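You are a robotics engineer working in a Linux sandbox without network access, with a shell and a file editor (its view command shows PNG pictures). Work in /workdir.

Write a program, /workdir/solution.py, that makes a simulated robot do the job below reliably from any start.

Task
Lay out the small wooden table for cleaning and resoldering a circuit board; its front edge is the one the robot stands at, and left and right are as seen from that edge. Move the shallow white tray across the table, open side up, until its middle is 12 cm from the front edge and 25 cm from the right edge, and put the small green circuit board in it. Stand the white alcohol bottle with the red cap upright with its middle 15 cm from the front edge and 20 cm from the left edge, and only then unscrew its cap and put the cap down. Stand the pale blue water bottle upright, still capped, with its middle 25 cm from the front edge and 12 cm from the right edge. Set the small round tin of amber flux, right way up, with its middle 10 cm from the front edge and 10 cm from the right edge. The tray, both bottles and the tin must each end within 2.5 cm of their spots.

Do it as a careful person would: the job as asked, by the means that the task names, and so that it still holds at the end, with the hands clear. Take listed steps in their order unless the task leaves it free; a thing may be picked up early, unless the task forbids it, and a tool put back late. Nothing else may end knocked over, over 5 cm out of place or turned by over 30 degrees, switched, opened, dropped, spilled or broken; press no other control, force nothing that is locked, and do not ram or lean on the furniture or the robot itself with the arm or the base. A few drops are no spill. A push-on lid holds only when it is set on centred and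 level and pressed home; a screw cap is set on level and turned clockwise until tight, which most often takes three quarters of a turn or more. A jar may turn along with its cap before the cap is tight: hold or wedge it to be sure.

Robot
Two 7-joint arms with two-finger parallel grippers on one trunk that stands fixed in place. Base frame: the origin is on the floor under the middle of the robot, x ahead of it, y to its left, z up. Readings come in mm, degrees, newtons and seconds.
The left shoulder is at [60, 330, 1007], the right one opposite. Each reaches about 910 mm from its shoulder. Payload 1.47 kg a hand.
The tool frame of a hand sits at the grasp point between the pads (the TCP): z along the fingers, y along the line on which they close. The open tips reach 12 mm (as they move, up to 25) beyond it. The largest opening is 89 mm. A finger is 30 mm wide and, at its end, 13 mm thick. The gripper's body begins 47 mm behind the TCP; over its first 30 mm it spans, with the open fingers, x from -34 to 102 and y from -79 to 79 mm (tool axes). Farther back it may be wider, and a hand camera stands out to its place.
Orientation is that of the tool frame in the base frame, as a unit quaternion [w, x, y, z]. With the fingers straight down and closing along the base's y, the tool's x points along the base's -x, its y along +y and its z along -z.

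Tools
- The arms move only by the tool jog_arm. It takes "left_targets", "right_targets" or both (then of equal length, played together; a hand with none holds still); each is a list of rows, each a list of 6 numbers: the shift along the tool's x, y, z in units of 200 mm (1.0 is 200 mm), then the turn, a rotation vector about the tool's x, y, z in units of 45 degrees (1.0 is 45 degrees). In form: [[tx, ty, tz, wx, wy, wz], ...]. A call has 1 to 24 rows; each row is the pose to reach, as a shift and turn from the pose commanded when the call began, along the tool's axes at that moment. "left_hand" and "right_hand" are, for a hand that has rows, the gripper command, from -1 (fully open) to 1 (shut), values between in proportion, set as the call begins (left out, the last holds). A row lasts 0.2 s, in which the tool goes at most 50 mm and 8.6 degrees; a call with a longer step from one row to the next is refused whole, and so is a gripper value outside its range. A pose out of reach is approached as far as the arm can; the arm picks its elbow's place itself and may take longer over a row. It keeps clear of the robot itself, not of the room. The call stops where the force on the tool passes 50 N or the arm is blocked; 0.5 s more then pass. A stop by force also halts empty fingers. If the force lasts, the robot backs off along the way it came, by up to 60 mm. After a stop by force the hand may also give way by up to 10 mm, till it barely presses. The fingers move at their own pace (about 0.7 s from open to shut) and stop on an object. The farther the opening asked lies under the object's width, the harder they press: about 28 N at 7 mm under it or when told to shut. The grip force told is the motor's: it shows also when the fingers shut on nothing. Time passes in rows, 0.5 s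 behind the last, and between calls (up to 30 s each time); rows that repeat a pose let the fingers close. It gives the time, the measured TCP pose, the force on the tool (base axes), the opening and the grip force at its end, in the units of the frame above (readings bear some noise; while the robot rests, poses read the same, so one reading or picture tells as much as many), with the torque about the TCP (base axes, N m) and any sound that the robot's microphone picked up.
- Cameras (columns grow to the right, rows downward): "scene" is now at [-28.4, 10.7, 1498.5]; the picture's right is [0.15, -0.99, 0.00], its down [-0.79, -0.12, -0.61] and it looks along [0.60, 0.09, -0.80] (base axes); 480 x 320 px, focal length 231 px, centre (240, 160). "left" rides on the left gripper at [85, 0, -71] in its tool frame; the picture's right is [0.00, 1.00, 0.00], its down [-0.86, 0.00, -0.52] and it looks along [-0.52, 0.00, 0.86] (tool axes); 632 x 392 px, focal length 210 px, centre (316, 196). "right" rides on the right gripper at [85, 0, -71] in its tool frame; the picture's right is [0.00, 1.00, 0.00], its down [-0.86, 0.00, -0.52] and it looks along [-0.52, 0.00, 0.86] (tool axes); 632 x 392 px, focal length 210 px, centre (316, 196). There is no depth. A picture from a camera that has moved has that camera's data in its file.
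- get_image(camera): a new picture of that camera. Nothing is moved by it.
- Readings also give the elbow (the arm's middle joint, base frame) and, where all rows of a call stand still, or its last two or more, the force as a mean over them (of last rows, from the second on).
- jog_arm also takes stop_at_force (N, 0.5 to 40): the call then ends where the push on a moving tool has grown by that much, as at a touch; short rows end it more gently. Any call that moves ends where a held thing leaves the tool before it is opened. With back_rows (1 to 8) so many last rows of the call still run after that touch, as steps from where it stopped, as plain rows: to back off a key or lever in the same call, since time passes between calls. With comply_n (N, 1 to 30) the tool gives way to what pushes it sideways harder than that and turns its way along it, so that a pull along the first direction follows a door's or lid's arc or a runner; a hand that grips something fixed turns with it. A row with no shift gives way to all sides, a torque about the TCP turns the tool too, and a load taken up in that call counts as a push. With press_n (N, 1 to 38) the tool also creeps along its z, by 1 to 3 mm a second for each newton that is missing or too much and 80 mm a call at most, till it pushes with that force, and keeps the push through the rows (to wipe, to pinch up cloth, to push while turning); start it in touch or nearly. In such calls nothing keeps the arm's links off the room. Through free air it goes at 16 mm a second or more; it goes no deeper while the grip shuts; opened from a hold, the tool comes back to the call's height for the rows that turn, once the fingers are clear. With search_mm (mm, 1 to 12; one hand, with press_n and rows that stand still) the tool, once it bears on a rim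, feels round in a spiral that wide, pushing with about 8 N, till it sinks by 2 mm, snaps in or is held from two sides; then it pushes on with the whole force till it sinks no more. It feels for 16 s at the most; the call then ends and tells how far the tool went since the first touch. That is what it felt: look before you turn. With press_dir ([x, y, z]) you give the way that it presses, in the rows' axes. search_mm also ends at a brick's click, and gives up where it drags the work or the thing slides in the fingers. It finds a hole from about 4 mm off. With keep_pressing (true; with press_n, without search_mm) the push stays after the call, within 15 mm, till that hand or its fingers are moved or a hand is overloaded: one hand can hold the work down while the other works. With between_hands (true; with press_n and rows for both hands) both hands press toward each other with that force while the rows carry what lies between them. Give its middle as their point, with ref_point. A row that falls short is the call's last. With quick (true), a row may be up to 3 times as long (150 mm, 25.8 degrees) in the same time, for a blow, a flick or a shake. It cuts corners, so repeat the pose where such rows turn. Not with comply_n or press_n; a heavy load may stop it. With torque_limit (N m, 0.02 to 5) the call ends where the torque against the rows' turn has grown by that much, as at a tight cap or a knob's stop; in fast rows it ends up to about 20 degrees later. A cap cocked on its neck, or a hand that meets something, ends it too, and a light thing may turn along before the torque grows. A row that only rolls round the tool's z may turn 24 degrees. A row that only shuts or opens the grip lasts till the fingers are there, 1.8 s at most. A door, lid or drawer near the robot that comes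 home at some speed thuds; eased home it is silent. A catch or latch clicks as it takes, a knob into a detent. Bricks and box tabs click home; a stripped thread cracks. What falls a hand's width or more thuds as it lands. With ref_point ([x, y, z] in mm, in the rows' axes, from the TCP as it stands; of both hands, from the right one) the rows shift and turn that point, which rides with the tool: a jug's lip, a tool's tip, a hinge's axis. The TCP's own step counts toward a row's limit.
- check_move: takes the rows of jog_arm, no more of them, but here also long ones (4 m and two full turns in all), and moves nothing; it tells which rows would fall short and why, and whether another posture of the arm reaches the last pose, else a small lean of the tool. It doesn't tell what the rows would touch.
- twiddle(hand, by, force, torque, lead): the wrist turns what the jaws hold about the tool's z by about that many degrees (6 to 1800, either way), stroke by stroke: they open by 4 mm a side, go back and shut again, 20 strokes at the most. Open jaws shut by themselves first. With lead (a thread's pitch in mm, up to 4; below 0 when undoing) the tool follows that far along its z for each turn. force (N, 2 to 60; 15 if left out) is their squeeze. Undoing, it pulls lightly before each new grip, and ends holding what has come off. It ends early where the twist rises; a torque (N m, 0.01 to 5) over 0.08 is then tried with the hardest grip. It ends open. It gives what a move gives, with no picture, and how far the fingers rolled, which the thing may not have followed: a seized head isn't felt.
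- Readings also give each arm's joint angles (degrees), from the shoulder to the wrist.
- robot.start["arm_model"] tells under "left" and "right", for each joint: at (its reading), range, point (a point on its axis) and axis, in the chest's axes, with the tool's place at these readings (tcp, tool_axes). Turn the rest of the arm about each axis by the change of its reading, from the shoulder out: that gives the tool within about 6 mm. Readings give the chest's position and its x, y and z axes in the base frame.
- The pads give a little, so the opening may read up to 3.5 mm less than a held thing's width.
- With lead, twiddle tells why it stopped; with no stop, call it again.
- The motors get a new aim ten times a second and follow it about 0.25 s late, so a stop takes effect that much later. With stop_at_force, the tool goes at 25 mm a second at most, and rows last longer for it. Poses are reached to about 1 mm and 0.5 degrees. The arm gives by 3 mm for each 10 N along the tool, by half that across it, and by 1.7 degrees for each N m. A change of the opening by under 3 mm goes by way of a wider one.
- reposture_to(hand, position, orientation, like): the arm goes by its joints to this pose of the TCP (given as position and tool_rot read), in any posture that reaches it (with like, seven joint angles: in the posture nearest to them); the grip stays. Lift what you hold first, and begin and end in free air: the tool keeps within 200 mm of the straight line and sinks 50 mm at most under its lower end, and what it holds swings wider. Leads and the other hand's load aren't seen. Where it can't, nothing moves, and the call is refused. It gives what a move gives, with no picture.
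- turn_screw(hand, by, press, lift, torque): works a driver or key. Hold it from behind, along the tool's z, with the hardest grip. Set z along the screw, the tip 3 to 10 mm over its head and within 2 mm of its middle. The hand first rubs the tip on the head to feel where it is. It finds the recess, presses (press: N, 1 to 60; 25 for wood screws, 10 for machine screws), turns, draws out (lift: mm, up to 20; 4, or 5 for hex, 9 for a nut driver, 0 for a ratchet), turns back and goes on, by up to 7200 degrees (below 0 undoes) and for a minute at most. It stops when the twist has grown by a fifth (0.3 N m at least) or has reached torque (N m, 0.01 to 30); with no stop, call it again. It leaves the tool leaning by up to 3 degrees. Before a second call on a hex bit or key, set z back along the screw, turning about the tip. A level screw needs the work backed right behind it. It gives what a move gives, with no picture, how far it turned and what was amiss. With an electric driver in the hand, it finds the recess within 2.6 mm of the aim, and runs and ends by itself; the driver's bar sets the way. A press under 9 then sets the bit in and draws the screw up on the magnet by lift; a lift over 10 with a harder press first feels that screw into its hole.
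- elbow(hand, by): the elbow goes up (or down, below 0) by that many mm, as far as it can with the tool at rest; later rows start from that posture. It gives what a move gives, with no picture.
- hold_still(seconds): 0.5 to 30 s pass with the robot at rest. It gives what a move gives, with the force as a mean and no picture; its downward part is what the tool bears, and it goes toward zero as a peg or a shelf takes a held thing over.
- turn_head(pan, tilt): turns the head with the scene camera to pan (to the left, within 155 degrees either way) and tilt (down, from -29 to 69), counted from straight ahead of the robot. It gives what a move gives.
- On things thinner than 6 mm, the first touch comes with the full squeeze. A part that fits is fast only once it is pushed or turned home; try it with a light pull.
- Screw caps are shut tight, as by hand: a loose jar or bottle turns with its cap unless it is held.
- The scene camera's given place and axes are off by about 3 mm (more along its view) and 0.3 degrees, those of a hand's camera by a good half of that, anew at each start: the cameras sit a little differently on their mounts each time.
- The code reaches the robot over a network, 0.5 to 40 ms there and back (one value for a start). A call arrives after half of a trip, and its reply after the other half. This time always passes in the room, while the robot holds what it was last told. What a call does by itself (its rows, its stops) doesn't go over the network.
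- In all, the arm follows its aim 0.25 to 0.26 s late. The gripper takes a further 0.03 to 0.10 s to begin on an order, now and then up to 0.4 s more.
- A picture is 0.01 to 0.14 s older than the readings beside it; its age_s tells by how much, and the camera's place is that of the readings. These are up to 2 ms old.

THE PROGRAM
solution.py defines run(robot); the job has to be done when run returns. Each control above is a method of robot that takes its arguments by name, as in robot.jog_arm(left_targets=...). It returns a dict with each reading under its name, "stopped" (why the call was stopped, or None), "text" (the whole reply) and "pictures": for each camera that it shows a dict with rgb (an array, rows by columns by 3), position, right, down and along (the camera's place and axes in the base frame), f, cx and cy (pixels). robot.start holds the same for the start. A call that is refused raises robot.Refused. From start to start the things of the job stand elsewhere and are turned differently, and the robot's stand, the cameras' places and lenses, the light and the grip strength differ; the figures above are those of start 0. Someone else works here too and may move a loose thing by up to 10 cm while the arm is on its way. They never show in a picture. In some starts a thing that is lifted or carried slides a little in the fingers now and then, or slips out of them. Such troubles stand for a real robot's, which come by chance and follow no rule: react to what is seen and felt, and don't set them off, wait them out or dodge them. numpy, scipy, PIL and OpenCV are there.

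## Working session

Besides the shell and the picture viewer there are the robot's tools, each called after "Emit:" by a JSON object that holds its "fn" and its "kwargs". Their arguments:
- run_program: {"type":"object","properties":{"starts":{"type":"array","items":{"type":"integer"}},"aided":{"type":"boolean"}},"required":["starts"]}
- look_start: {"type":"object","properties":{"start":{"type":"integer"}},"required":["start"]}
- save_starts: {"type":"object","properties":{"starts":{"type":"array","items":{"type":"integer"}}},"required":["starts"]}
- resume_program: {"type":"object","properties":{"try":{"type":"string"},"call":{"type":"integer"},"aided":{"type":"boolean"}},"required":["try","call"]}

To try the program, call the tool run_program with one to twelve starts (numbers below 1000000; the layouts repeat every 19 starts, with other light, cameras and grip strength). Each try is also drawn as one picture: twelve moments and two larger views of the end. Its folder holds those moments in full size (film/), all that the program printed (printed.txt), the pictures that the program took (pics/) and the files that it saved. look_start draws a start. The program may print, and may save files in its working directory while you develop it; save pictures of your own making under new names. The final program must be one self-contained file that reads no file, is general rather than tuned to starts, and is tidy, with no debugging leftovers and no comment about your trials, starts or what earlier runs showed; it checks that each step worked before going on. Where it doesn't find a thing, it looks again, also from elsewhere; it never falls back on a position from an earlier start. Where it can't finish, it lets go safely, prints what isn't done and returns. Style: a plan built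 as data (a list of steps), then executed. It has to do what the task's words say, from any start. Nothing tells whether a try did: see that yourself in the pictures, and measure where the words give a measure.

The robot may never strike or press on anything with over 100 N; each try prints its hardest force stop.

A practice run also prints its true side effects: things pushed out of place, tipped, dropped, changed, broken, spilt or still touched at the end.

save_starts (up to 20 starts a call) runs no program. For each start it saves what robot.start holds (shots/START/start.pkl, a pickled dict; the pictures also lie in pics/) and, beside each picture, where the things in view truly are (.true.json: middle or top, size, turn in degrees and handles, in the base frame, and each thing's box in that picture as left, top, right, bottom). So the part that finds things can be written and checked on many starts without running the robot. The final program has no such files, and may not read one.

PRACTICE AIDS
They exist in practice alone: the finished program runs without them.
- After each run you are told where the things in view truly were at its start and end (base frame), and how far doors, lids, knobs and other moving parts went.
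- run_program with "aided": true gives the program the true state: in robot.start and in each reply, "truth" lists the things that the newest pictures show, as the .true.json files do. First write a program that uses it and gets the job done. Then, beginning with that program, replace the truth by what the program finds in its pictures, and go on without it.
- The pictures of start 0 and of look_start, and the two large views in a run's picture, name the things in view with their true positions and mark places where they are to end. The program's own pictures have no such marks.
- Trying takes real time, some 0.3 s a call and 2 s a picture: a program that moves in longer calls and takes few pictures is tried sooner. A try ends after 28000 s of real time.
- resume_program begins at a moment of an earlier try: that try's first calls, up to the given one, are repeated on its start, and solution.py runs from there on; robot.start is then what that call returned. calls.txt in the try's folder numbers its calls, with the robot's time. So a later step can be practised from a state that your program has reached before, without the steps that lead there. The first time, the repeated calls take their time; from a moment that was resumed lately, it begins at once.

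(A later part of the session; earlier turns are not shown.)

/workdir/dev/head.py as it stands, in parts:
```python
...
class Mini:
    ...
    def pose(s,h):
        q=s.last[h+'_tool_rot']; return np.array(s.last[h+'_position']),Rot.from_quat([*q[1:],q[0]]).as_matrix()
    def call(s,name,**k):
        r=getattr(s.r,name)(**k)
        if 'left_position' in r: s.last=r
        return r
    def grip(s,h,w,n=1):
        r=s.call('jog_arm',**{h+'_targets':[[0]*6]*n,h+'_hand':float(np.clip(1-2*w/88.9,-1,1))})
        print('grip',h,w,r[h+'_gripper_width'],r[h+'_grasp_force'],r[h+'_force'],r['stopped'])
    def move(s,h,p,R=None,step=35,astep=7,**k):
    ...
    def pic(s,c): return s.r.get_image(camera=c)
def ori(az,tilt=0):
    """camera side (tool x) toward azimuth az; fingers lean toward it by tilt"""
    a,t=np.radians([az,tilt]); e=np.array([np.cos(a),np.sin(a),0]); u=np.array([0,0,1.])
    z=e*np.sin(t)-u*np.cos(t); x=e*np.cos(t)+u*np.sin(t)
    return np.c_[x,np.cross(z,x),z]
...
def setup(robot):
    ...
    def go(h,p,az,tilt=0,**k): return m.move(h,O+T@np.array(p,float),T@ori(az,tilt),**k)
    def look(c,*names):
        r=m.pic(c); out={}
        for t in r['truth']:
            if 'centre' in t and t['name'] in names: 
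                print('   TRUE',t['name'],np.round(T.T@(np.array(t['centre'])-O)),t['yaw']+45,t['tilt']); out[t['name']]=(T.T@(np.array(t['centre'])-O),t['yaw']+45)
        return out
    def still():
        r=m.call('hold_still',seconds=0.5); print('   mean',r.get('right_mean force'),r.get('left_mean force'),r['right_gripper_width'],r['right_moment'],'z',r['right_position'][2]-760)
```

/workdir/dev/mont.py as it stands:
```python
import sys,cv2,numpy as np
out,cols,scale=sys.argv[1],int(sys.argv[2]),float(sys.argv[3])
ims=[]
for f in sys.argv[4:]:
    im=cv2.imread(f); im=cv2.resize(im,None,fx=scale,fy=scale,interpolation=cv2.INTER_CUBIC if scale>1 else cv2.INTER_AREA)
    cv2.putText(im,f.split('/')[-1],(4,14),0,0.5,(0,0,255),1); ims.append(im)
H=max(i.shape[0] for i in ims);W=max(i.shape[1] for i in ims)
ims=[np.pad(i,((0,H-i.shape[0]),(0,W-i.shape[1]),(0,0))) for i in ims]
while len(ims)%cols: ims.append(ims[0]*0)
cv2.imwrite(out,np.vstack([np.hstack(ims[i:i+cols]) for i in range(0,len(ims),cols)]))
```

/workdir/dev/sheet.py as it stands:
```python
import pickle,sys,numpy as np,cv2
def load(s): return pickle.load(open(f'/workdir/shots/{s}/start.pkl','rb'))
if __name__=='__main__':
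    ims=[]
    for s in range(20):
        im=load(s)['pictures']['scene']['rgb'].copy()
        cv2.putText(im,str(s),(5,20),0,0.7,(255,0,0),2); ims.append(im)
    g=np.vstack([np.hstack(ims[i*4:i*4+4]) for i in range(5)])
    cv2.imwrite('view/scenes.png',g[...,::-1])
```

View /workdir/view/a.png

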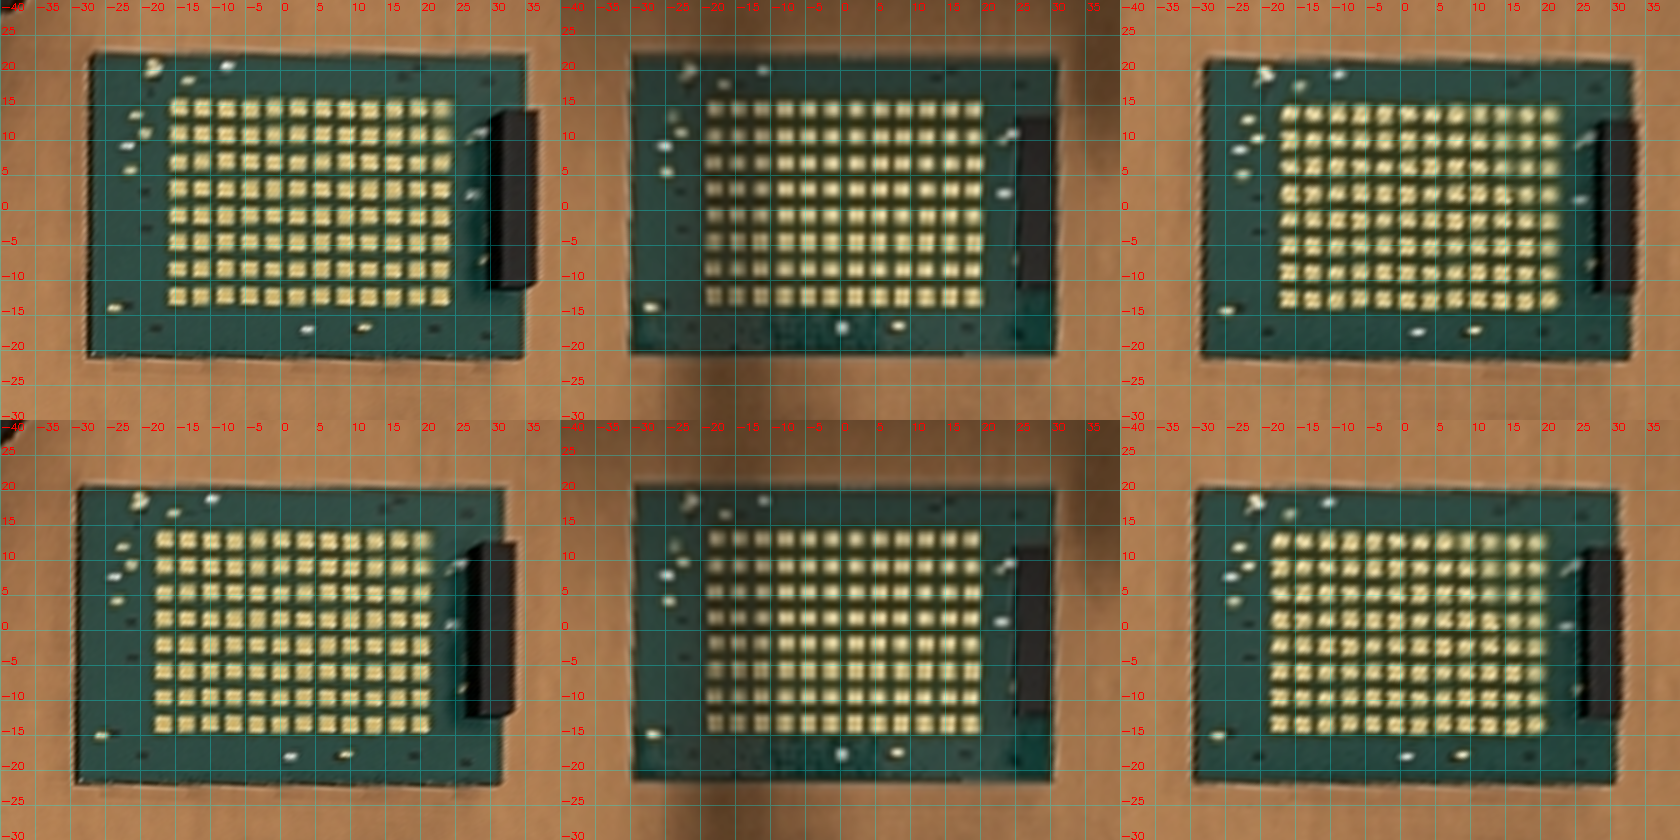

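```bash
cd /workdir; tail -3 runs/005_start0/calls.txt; cp dev/head.py solution.py; cat >> solution.py <<'E'
def run(robot):
    setup(robot); R='right'; L='left'; A='alcohol bottle'
    p=look(R,A)[A][0]*[1,1,0]
    go(R,[260,60,300],100)
    az,tilt=-40,85; z=ori(az,tilt)[:,2]; c=p+[0,0,75]
    go(L,c-z*100+[0,0,220],az,0); go(L,c-z*100+[0,0,200],az,tilt); go(L,c-z*100,az,tilt); look(L,A); m.pic('scene')
    go(L,c,az,tilt,stop_at_force=5); look(L,A); m.grip(L,0); still()
    p=look(L,A)[A][0]*[1,1,0]; m.grip(R,55)
    go(R,p+[0,0,300],60); go(R,p+[0,0,240],60); look(R,A,'lid'); go(R,p+[0,0,180],60,stop_at_force=5); m.pic('scene')
    for i in range(3):
        r=m.call('twiddle',hand=R,by=-720,force=30,lead=-3); print(r['text']); look(R,A,'lid')
        if r['right_grasp_force']>5: break
    q,Q=m.pose(R); m.move(R,q+[0,0,40],Q,stop_at_force=5); still(); look(R,A,'lid'); look(L,A,'lid')
    go(R,[320,260,220],60); go(R,[320,260,50],60); go(R,[320,260,15],60,stop_at_force=3); still(); m.grip(R,55); go(R,[320,260,100],60); look(R,A,'lid')
    m.grip(L,89); go(L,c-z*100,az,tilt); look(L,A); go(L,c-z*100+[0,0,200],az,tilt); look(L,A); go(L,c-z*200+[0,0,260],az,0); look(L,A)
    m.move('left',[330,430,1130],ori(15)); m.pic('scene')
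    go(R,[320,260,260],60); go(R,[200,150,300],90); look(R,A)
    W='distilled water bottle'; go(R,[400,200,300],66,45); p=look(R,W)[W][0]*[1,1,0]; m.grip(R,70)
    az,tilt=66,45; Z=ori(az,tilt); c=p+[0,0,171]-Z[:,2]*12
    go(R,c-Z[:,2]*60,az,tilt); look(R,W); go(R,c,az,tilt,stop_at_force=5); m.grip(R,0); still(); go(R,c+[0,0,20],az,tilt); still(); look(R,W)
    c=np.array([520,250,171])-Z[:,2]*12; go(R,c+[0,0,20],az,tilt,step=20); look(R,W); go(R,c-[0,0,10],az,tilt,stop_at_force=4); still(); m.grip(R,70); go(R,c-Z[:,2]*60,az,tilt); look(R,W)
    m.pic('scene')
E
```

```text
56 67.3 s jog_arm
57 67.3 s get_image
58 67.3 s get_image
```

Emit:
{"fn": "resume_program", "kwargs": {"try": "005_start0", "call": 58, "aided": true}}

```text
start 0: the program crashed; ended at 129 s after 26 calls; force stops 0; side effects: alcohol bottle is still touched; alcohol bottle/cap is still touched; picture: runs/009_start0/film.png
truly, at the start (base frame, mm): parts tray middle [551.0, 25.0, 768.0], turned -45.0 degrees; side table top [629.0, -177.0, 760.0], turned -45.0 degrees; bare logic board middle [466.0, -37.0, 761.0], turned -132.0 degrees; alcohol bottle middle [424.0, 212.0, 846.0], turned -45.0 degrees; side table middle [658.0, 50.0, 380.0], turned -45.0 degrees; distilled water bottle middle [819.0, -31.0, 846.0], turned 63.0 degrees; flux tin middle [407.0, -3.0, 767.0], turned 176.0 degrees; lid middle [424.0, 212.0, 927.0], turned -45.0 degrees
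truly, at the end (base frame, mm): parts tray middle [594.0, -111.0, 768.0], turned -45.0 degrees; side table top [629.0, -177.0, 760.0], turned -45.0 degrees; bare logic board middle [469.0, -34.0, 761.0], turned -131.0 degrees; alcohol bottle middle [481.0, 44.0, 846.0], turned -45.0 degrees; side table middle [658.0, 50.0, 380.0], turned -45.0 degrees; distilled water bottle middle [819.0, -31.0, 846.0], turned 63.0 degrees; flux tin middle [407.0, -3.0, 767.0], turned 176.0 degrees; lid middle [529.0, 43.0, 974.0], turned 11.0 degrees; lid middle [819.0, -31.0, 927.0], turned 63.0 degrees; glue tube middle [776.0, 211.0, 770.0], turned 35.0 degrees; tape roll middle [856.0, 149.0, 770.0], turned -45.0 degrees
2  1.5  0. ] 0.3 J [69.7, 22.0, -32.7, 96.6, 12.7, 65.3, 18.5] F [-1.4, -0.2, -0.1] w 55.5 None
t: 122.5
left_position: [480.6, 43.8, 835.5]
left_tool_rot: [0.452, 0.546, -0.499, 0.498]
left_force: [-0.1, 0.7, -0.5]
left_moment: [0.03, 0.07, -0.03]
left_gripper_width: 66.9
left_grasp_force: 27.7
left_joint angles: [124.2, -67.7, -112.3, 132.1, 63.6, 28.7, -155.1]
left_elbow: [256.5, 532.0, 1099.3]
right_position: [480.5, 44.1, 949.5]
right_tool_rot: [0.003, -0.134, 0.991, 0.0]
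right_force: [-0.8, 0.0, 0.7]
right_moment: [-0.01, -0.02, -0.01]
right_gripper_width: 34.8
right_grasp_force: 27.9
right_joint angles: [35.2, 18.5, 7.6, 96.4, -2.8, 65.1, -151.9]
right_elbow: [174.3, -241.4, 1268.4]
chest position: [-0.0, -0.1, 1007.2]
chest axes: [[1.0, 0.0, 0.0], [0.0, 1.0, 0.0], [0.0, 0.0, 1.0]]
head pan, tilt: [8.3, 52.7]
fingers rolled: -361.0
strokes: 4
stopped: it has come off its thread and is still held
   TRUE alcohol bottle [198. 150.  86.] 0.0 0
   TRUE lid [199. 151. 176.] 2.0 0
move right [480.  44. 990.] err [-0.2  0.  -0.8] 0.0 J [34.9, 17.2, 8.1, 91.6, -2.7, 71.1, -152.0] F [-0.2, 0.1, 0.0] w 34.8 None
   mean [-0.14, 0.1, -0.1] [-0.04, -0.1, -0.09] 34.8 [0.01, 0.01, -0.03] z 228.5
   TRUE alcohol bottle [199. 151.  86.] 0.0 0
   TRUE lid [198. 150. 215.] 2.0 0
   TRUE alcohol bottle [199. 151.  86.] 0.0 0
   TRUE lid [198. 150. 215.] 2.0 0
Traceback (most recent call last):
  File "solution.py", line 61, in run
    go(R,[320,260,220],60); go(R,[320,260,50],60); go(R,[320,260,15],60,stop_at_force=3); still(); m.grip(R,55); go(R,[320,260,100],60); look(R,A,'lid')
    ~~^^^^^^^^^^^^^^^^^^^^
  File "solution.py", line 39, in go
    def go(h,p,az,tilt=0,**k): return m.move(h,O+T@np.array(p,float),T@ori(az,tilt),**k)
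                                      ~~~~~~^^^^^^^^^^^^^^^^^^^^^^^^^^^^^^^^^^^^^^^^^^^^
  File "solution.py", line 23, in move
    r=s.call('jog_arm',**{h+'_targets':[[float(v) for v in row] for row in rows]},**k)
  File "solution.py", line 8, in call
    r=getattr(s.r,name)(**k)
Refused: row 1 steps farther than a row can; nothing moved
```

```bash
cd /workdir; grep -E "^(move|grip|   )" runs/009_start0/printed.txt | cut -c1-200 | head -22; cat runs/009_start0/calls.txt | tail -12;  python3 dev/mont.py view/a.png 3 1 $(ls runs/009_start0/pics/*.png | tail -9)
```

```text
   TRUE alcohol bottle [198. 150.  86.] 0.0 0
move right [ 460.  -63. 1060.] err [-1.  -0.3 -0.2] 0.1 J [64.6, 0.1, -30.9, 101.6, 0.1, 78.4, -21.2] F [-0.9, 0.1, -0.1] w 70.4 None
move left [ 471.  143. 1064.] err [-0.2 -0.2  1.6] 0.3 J [56.1, -6.1, -29.9, 106.6, -2.9, 78.9, -58.3] F [-0.3, -0.9, 0.3] w 88.9 None
move left [ 471.  143. 1044.] err [-0.3  0.5 -2.5] 0.1 J [84.2, -40.8, -81.0, 139.0, 59.8, 53.0, -124.6] F [-0.4, -0.3, -1.3] w 88.9 None
move left [471. 143. 844.] err [ 0.6 -0.4 -0.3] 0.1 J [110.9, -57.9, -116.8, 135.5, 52.9, 44.0, -147.5] F [0.3, 0.3, -0.2] w 88.9 None
   TRUE alcohol bottle [198. 150.  86.] 0.0 0
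move left [480.  44. 835.] err [ 1.1 -0.2  0.5] 0.4 J [124.2, -67.8, -112.4, 131.9, 63.6, 28.9, -155.1] F [-0.2, 0.1, 0.2] w 88.9 None
   TRUE alcohol bottle [198. 150.  86.] 0.0 0
grip left 0 66.9 27.3 [0.1, -0.4, 0.0] None
   mean [-0.1, -0.06, 0.18] [-0.26, 0.07, 0.06] 70.4 [0.05, 0.02, 0.04] z 300.0999999999999
   TRUE alcohol bottle [199. 151.  86.] 0.0 0
grip right 55 55.5 0.1 [0.5, 0.1, 0.2] None
move right [ 481.   44. 1060.] err [-0.9 -0.1  0.2] 0.2 J [67.3, 19.6, -32.8, 79.6, 10.8, 83.8, 19.9] F [0.1, 0.6, -0.3] w 55.5 None
move right [ 481.   44. 1000.] err [ 0.4 -1.9  0.8] 0.3 J [67.7, 19.6, -31.7, 89.3, 10.3, 74.3, 19.6] F [-0.6, 0.0, 0.8] w 55.5 None
   TRUE alcohol bottle [199. 151.  86.] 0.0 0
   TRUE lid [199. 151. 167.] 0.0 0
   TRUE lid [491. 337. 167.] 108.0 0
move right [481.  44. 940.] err [-2.2  1.5  0. ] 0.3 J [69.7, 22.0, -32.7, 96.6, 12.7, 65.3, 18.5] F [-1.4, -0.2, -0.1] w 55.5 None
   TRUE alcohol bottle [198. 150.  86.] 0.0 0
   TRUE lid [199. 151. 176.] 2.0 0
move right [480.  44. 990.] err [-0.2  0.  -0.8] 0.0 J [34.9, 17.2, 8.1, 91.6, -2.7, 71.1, -152.0] F [-0.2, 0.1, 0.0] w 34.8 None
   mean [-0.14, 0.1, -0.1] [-0.04, -0.1, -0.09] 34.8 [0.01, 0.01, -0.03] z 228.5
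72 88.0 s jog_arm
73 89.1 s jog_arm
74 89.1 s get_image
75 92.2 s jog_arm
76 92.2 s get_image
77 122.5 s twiddle
78 122.5 s get_image
79 124.9 s jog_arm
80 125.9 s hold_still
81 125.9 s get_image
82 125.9 s get_image
83 129.0 s jog_arm
```

View /workdir/view/a.png

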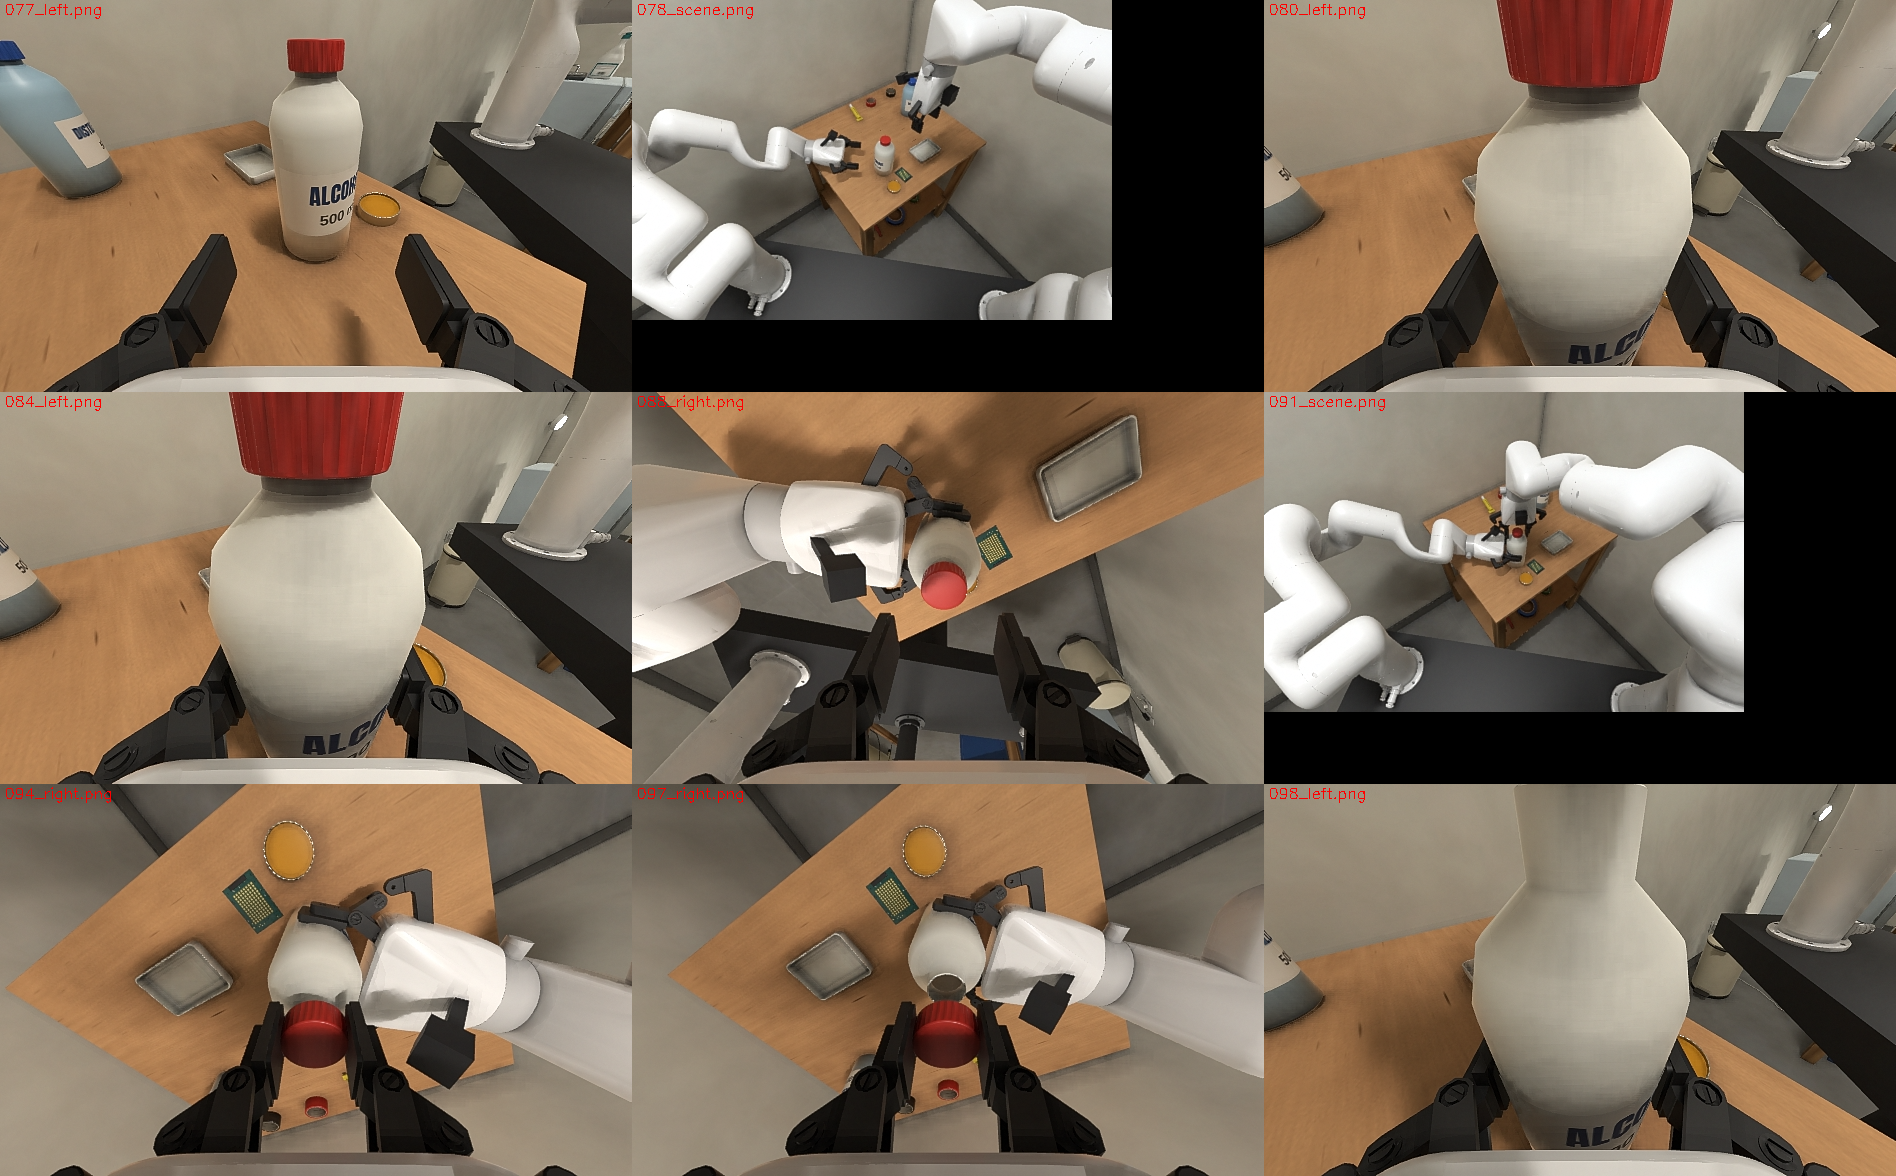

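```bash
cd /workdir; ls; ls dev runs; cat dev/kin0.py dev/geo1.py dev/mini.py dev/head.py
```

```text
dev
pics
runs
shots
solution.py
start0
view
dev:
explore_hold.py
geo1.py
head.py
kin0.py
mini.py
mont.py
rect.py
sheet.py
tab.py
zoom.py

runs:
002_start0
003_start0
004_start0
005_start0
006_start0
007_start0
008_start0
009_start0
import numpy as np
from scipy.spatial.transform import Rotation as Rot
from sheet import load
from mini import ori
def rot(a,t):
    K=np.array([[0,-a[2],a[1]],[a[2],0,-a[0]],[-a[1],a[0],0]]); return np.eye(3)+np.sin(t)*K+(1-np.cos(t))*K@K
class Arm:
    def __init__(s,st,h):
        m=st['arm_model'][h]; s.q0=np.radians(m['at']); s.P=np.array(m['point'])+st['chest position']; s.A=np.array(m['axis']); s.A/=np.linalg.norm(s.A,axis=1)[:,None]
        s.t=np.array(m['tcp'])+st['chest position']; s.T=np.array(m['tool_axes']).T; s.lim=np.radians(m['range'])
    def fk(s,q):
        R=np.eye(3);t=np.zeros(3);P=[];A=[]
        for i in range(7):
            P.append(R@s.P[i]+t);A.append(R@s.A[i]); r=rot(s.A[i],q[i]-s.q0[i]); t=t+R@(s.P[i]-r@s.P[i]); R=R@r
        return R@s.t+t,R@s.T,np.array(P),np.array(A)
    def step(s,q,p,R,n=3):
        for _ in range(n):
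            a,A,P,X=s.fk(q); e=np.r_[(p-a)/1000,Rot.from_matrix(R@A.T).as_rotvec()]
            J=np.r_[np.cross(X,a-P).T/1000,X.T]
            q=q+J.T@np.linalg.solve(J@J.T+1e-5*np.eye(6),e)
        return q
    def line(s,q,p,R,n=30):
        a,A,_,_=s.fk(q); rv=Rot.from_matrix(A.T@R).as_rotvec()
        for i in range(1,n+1): q=s.step(q,a+(p-a)*i/n,A@Rot.from_rotvec(rv*i/n).as_matrix())
        return q
if __name__=='__main__':
    np.set_printoptions(precision=1,suppress=True,linewidth=150)
    st=load(0); r=Arm(st,'right'); l=Arm(st,'left')
    for a in (l,r):
        p,R,P,A=a.fk(np.zeros(7)); print(p,R,P,A,sep='\n')
    q=r.line(r.q0,np.array([376.2,-269.1,1073.7]),ori(180)); print(np.degrees(q),'[45.2, -34.8, -24.9, 127.5, -13.8, 84.7, -154.5]')
    q=r.line(np.radians([45.2, -34.8, -24.9, 127.5, -13.8, 84.7, -154.5]),np.array([376.2,-269.1,1073.7]),ori(90)); print(np.degrees(q),'[23.7, -31.0, -9.4, 127.6, -5.0, 83.1, -73.3]')
    q=r.line(r.q0,np.array([430,-130,1030.]),ori(180)); print(np.degrees(q),'[51.2, -12.0, -20.8, 118.5, -4.5, 72.8, -147.8]')
    q=l.line(l.q0,np.array([430,200,1100.]),ori(180)); print(np.degrees(q),'[89.3, -32.2, -51.3, 110.9, -24.6, 90.4, -137.5]')
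    q=r.line(np.radians([139.6, -79.8, -54.8, 111.7, -64.5, 117.1, -8.8]),np.array([430,-130,1030.]),ori(0)); print(np.degrees(q),'[130.9, -66.0, -61.0, 113.0, -55.8, 104.8, 74.8]')
    q=r.line(np.radians([-78.1, -58.2, 98.9, 103.5, 60.2, 75.5, 94.7]),np.array([430,0,1000.]),ori(-90)); print(np.degrees(q),'[-66.5, -49.3, 80.6, 103.2, 48.4, 88.3, 97.4]')
    q=r.line(np.radians([-66.5, -49.3, 80.6, 103.2, 48.4, 88.3, 97.4]),np.array([430,80,910.]),ori(-90,-50)); print(np.degrees(q),'[-70.5, -34.4, 98.1, 127.7, 98.7, 67.9, 63.2]')
    print(r.fk(np.radians([-70.5, -34.4, 98.1, 127.7, 98.7, 67.9, 63.2]))[0])
import numpy as np
from scipy.spatial.transform import Rotation
UP=np.array([0,0,1.])
def turn(axis,angle):
    x,y,z=axis; k=np.array([[0,-z,y],[z,0,-x],[-y,x,0]])
    return np.eye(3)+np.sin(angle)*k+(1-np.cos(angle))*k@k
def tip_reach(w): return 12+np.sqrt(55**2-(w/2-9)**2)-42
def hand_spheres(w):
    tip,s=tip_reach(w),[]
    for side in (-1,1):
        s+=[(x,side*(w/2+7),tip-back,7) for x in (-9,0,9) for back in (7,19,31)]
        s+=[(0,side*(w/2+11),tip-44,14),(0,side*(w/2+24),tip-58,12),(0,side*72,-62,17)]
        s+=[(x,side*y,-62,16) for x in (-6,18) for y in (13,38)]
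        s+=[(3,side*22,-95,36),(0,side*14,-135,41)]
    s+=[(-46,0,-105,26),(91,0,-84,23),(62,0,-104,12),(0,0,-175,46),(0,0,-220,42),(0,0,-265,42)]
    return np.array(s,float)
def arm_spheres(P,A):
    sh,el,wr=P[1],P[3],P[5]
    fore=np.sign(A[4]@(el-wr))*A[4]
    s=[(*(wr+k*A[5]),52) for k in (-35,35)]
    s+=[(*(wr+d*fore+k*A[5]),48) for d in (70,) for k in (-35,35)]
    s+=[(*(wr+d*fore),56) for d in (130,190,250,310)]
    s+=[(*(el+k*A[3]),58) for k in (-35,35)]
    s+=[(*(sh+(P[2]-sh)*f),60) for f in (0.3,0.55,0.8)]
    s+=[(*(sh+k*A[1]),62) for k in (-40,40)]
    return np.array(s)
import numpy as np, time, pickle
from scipy.spatial.transform import Rotation as Rot
class Mini:
    def __init__(s,robot): s.r=robot; s.last=robot.start
    def pose(s,h):
        q=s.last[h+'_tool_rot']; return np.array(s.last[h+'_position']),Rot.from_quat([*q[1:],q[0]]).as_matrix()
    def call(s,name,**k):
        r=getattr(s.r,name)(**k)
        if 'left_position' in r: s.last=r
        return r
    def grip(s,h,w,n=1):
        r=s.call('jog_arm',**{h+'_targets':[[0]*6]*n,h+'_hand':float(np.clip(1-2*w/88.9,-1,1))})
        print('grip',h,w,r[h+'_gripper_width'],r[h+'_grasp_force'],r[h+'_force'],r['stopped'])
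    def move(s,h,p,R=None,step=35,astep=7,**k):
        p0,R0=s.pose(h); R=R0 if R is None else R; p=np.array(p,float)
        rv=Rot.from_matrix(R0.T@R).as_rotvec(degrees=True)
        n=int(max(1,np.ceil(np.linalg.norm(p-p0)/step),np.ceil(np.linalg.norm(rv)/astep)))
        P=[(p0+(p-p0)*i/n,R0@Rot.from_rotvec(rv*i/n,degrees=True).as_matrix()) for i in range(1,n+1)]
        P.append(P[-1])
        while P:
            c,P=P[:24],P[24:]; a,A=s.pose(h)
            rows=[[*(A.T@(x-a)/200),*(Rot.from_matrix(A.T@X).as_rotvec(degrees=True)/45)] for x,X in c]
            r=s.call('jog_arm',**{h+'_targets':[[float(v) for v in row] for row in rows]},**k)
            if r['stopped']: break
        a,A=s.pose(h)
        print('move',h,np.round(p),'err',np.round(a-p,1),round(np.degrees(Rot.from_matrix(A.T@R).magnitude()),1),'J',r[h+'_joint angles'],'F',r[h+'_force'],'w',r[h+'_gripper_width'],str(r['stopped'])[:60])
        return r
    def pic(s,c): return s.r.get_image(camera=c)
def ori(az,tilt=0):
    """camera side (tool x) toward azimuth az; fingers lean toward it by tilt"""
    a,t=np.radians([az,tilt]); e=np.array([np.cos(a),np.sin(a),0]); u=np.array([0,0,1.])
    z=e*np.sin(t)-u*np.cos(t); x=e*np.cos(t)+u*np.sin(t)
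    return np.c_[x,np.cross(z,x),z]
import numpy as np, time, pickle
from scipy.spatial.transform import Rotation as Rot
class Mini:
    def __init__(s,robot): s.r=robot; s.last=robot.start
    def pose(s,h):
        q=s.last[h+'_tool_rot']; return np.array(s.last[h+'_position']),Rot.from_quat([*q[1:],q[0]]).as_matrix()
    def call(s,name,**k):
        r=getattr(s.r,name)(**k)
        if 'left_position' in r: s.last=r
        return r
    def grip(s,h,w,n=1):
        r=s.call('jog_arm',**{h+'_targets':[[0]*6]*n,h+'_hand':float(np.clip(1-2*w/88.9,-1,1))})
        print('grip',h,w,r[h+'_gripper_width'],r[h+'_grasp_force'],r[h+'_force'],r['stopped'])
    def move(s,h,p,R=None,step=35,astep=7,**k):
        p0,R0=s.pose(h); R=R0 if R is None else R; p=np.array(p,float)
        rv=Rot.from_matrix(R0.T@R).as_rotvec(degrees=True)
        n=int(max(1,np.ceil(np.linalg.norm(p-p0)/step),np.ceil(np.linalg.norm(rv)/astep)))
        P=[(p0+(p-p0)*i/n,R0@Rot.from_rotvec(rv*i/n,degrees=True).as_matrix()) for i in range(1,n+1)]
        P.append(P[-1])
        while P:
            c,P=P[:24],P[24:]; a,A=s.pose(h)
            rows=[[*(A.T@(x-a)/200),*(Rot.from_matrix(A.T@X).as_rotvec(degrees=True)/45)] for x,X in c]
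            r=s.call('jog_arm',**{h+'_targets':[[float(v) for v in row] for row in rows]},**k)
            if r['stopped']: break
        a,A=s.pose(h)
        print('move',h,np.round(p),'err',np.round(a-p,1),round(np.degrees(Rot.from_matrix(A.T@R).magnitude()),1),'J',r[h+'_joint angles'],'F',r[h+'_force'],'w',r[h+'_gripper_width'],str(r['stopped'])[:60])
        return r
    def pic(s,c): return s.r.get_image(camera=c)
def ori(az,tilt=0):
    """camera side (tool x) toward azimuth az; fingers lean toward it by tilt"""
    a,t=np.radians([az,tilt]); e=np.array([np.cos(a),np.sin(a),0]); u=np.array([0,0,1.])
    z=e*np.sin(t)-u*np.cos(t); x=e*np.cos(t)+u*np.sin(t)
    return np.c_[x,np.cross(z,x),z]
T=Rot.from_euler('z',-45,degrees=True).as_matrix(); O=np.array([658,50,760.])-T@[320,280,0]
def tip(w): return 12+np.sqrt(55**2-(w/2-9)**2)-42
def setup(robot):
    global m,go,look,still
    m=Mini(robot)
    def go(h,p,az,tilt=0,**k): return m.move(h,O+T@np.array(p,float),T@ori(az,tilt),**k)
    def look(c,*names):
        r=m.pic(c); out={}
        for t in r['truth']:
            if 'centre' in t and t['name'] in names: 
                print('   TRUE',t['name'],np.round(T.T@(np.array(t['centre'])-O)),t['yaw']+45,t['tilt']); out[t['name']]=(T.T@(np.array(t['centre'])-O),t['yaw']+45)
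        return out
    def still():
        r=m.call('hold_still',seconds=0.5); print('   mean',r.get('right_mean force'),r.get('left_mean force'),r['right_gripper_width'],r['right_moment'],'z',r['right_position'][2]-760)
```

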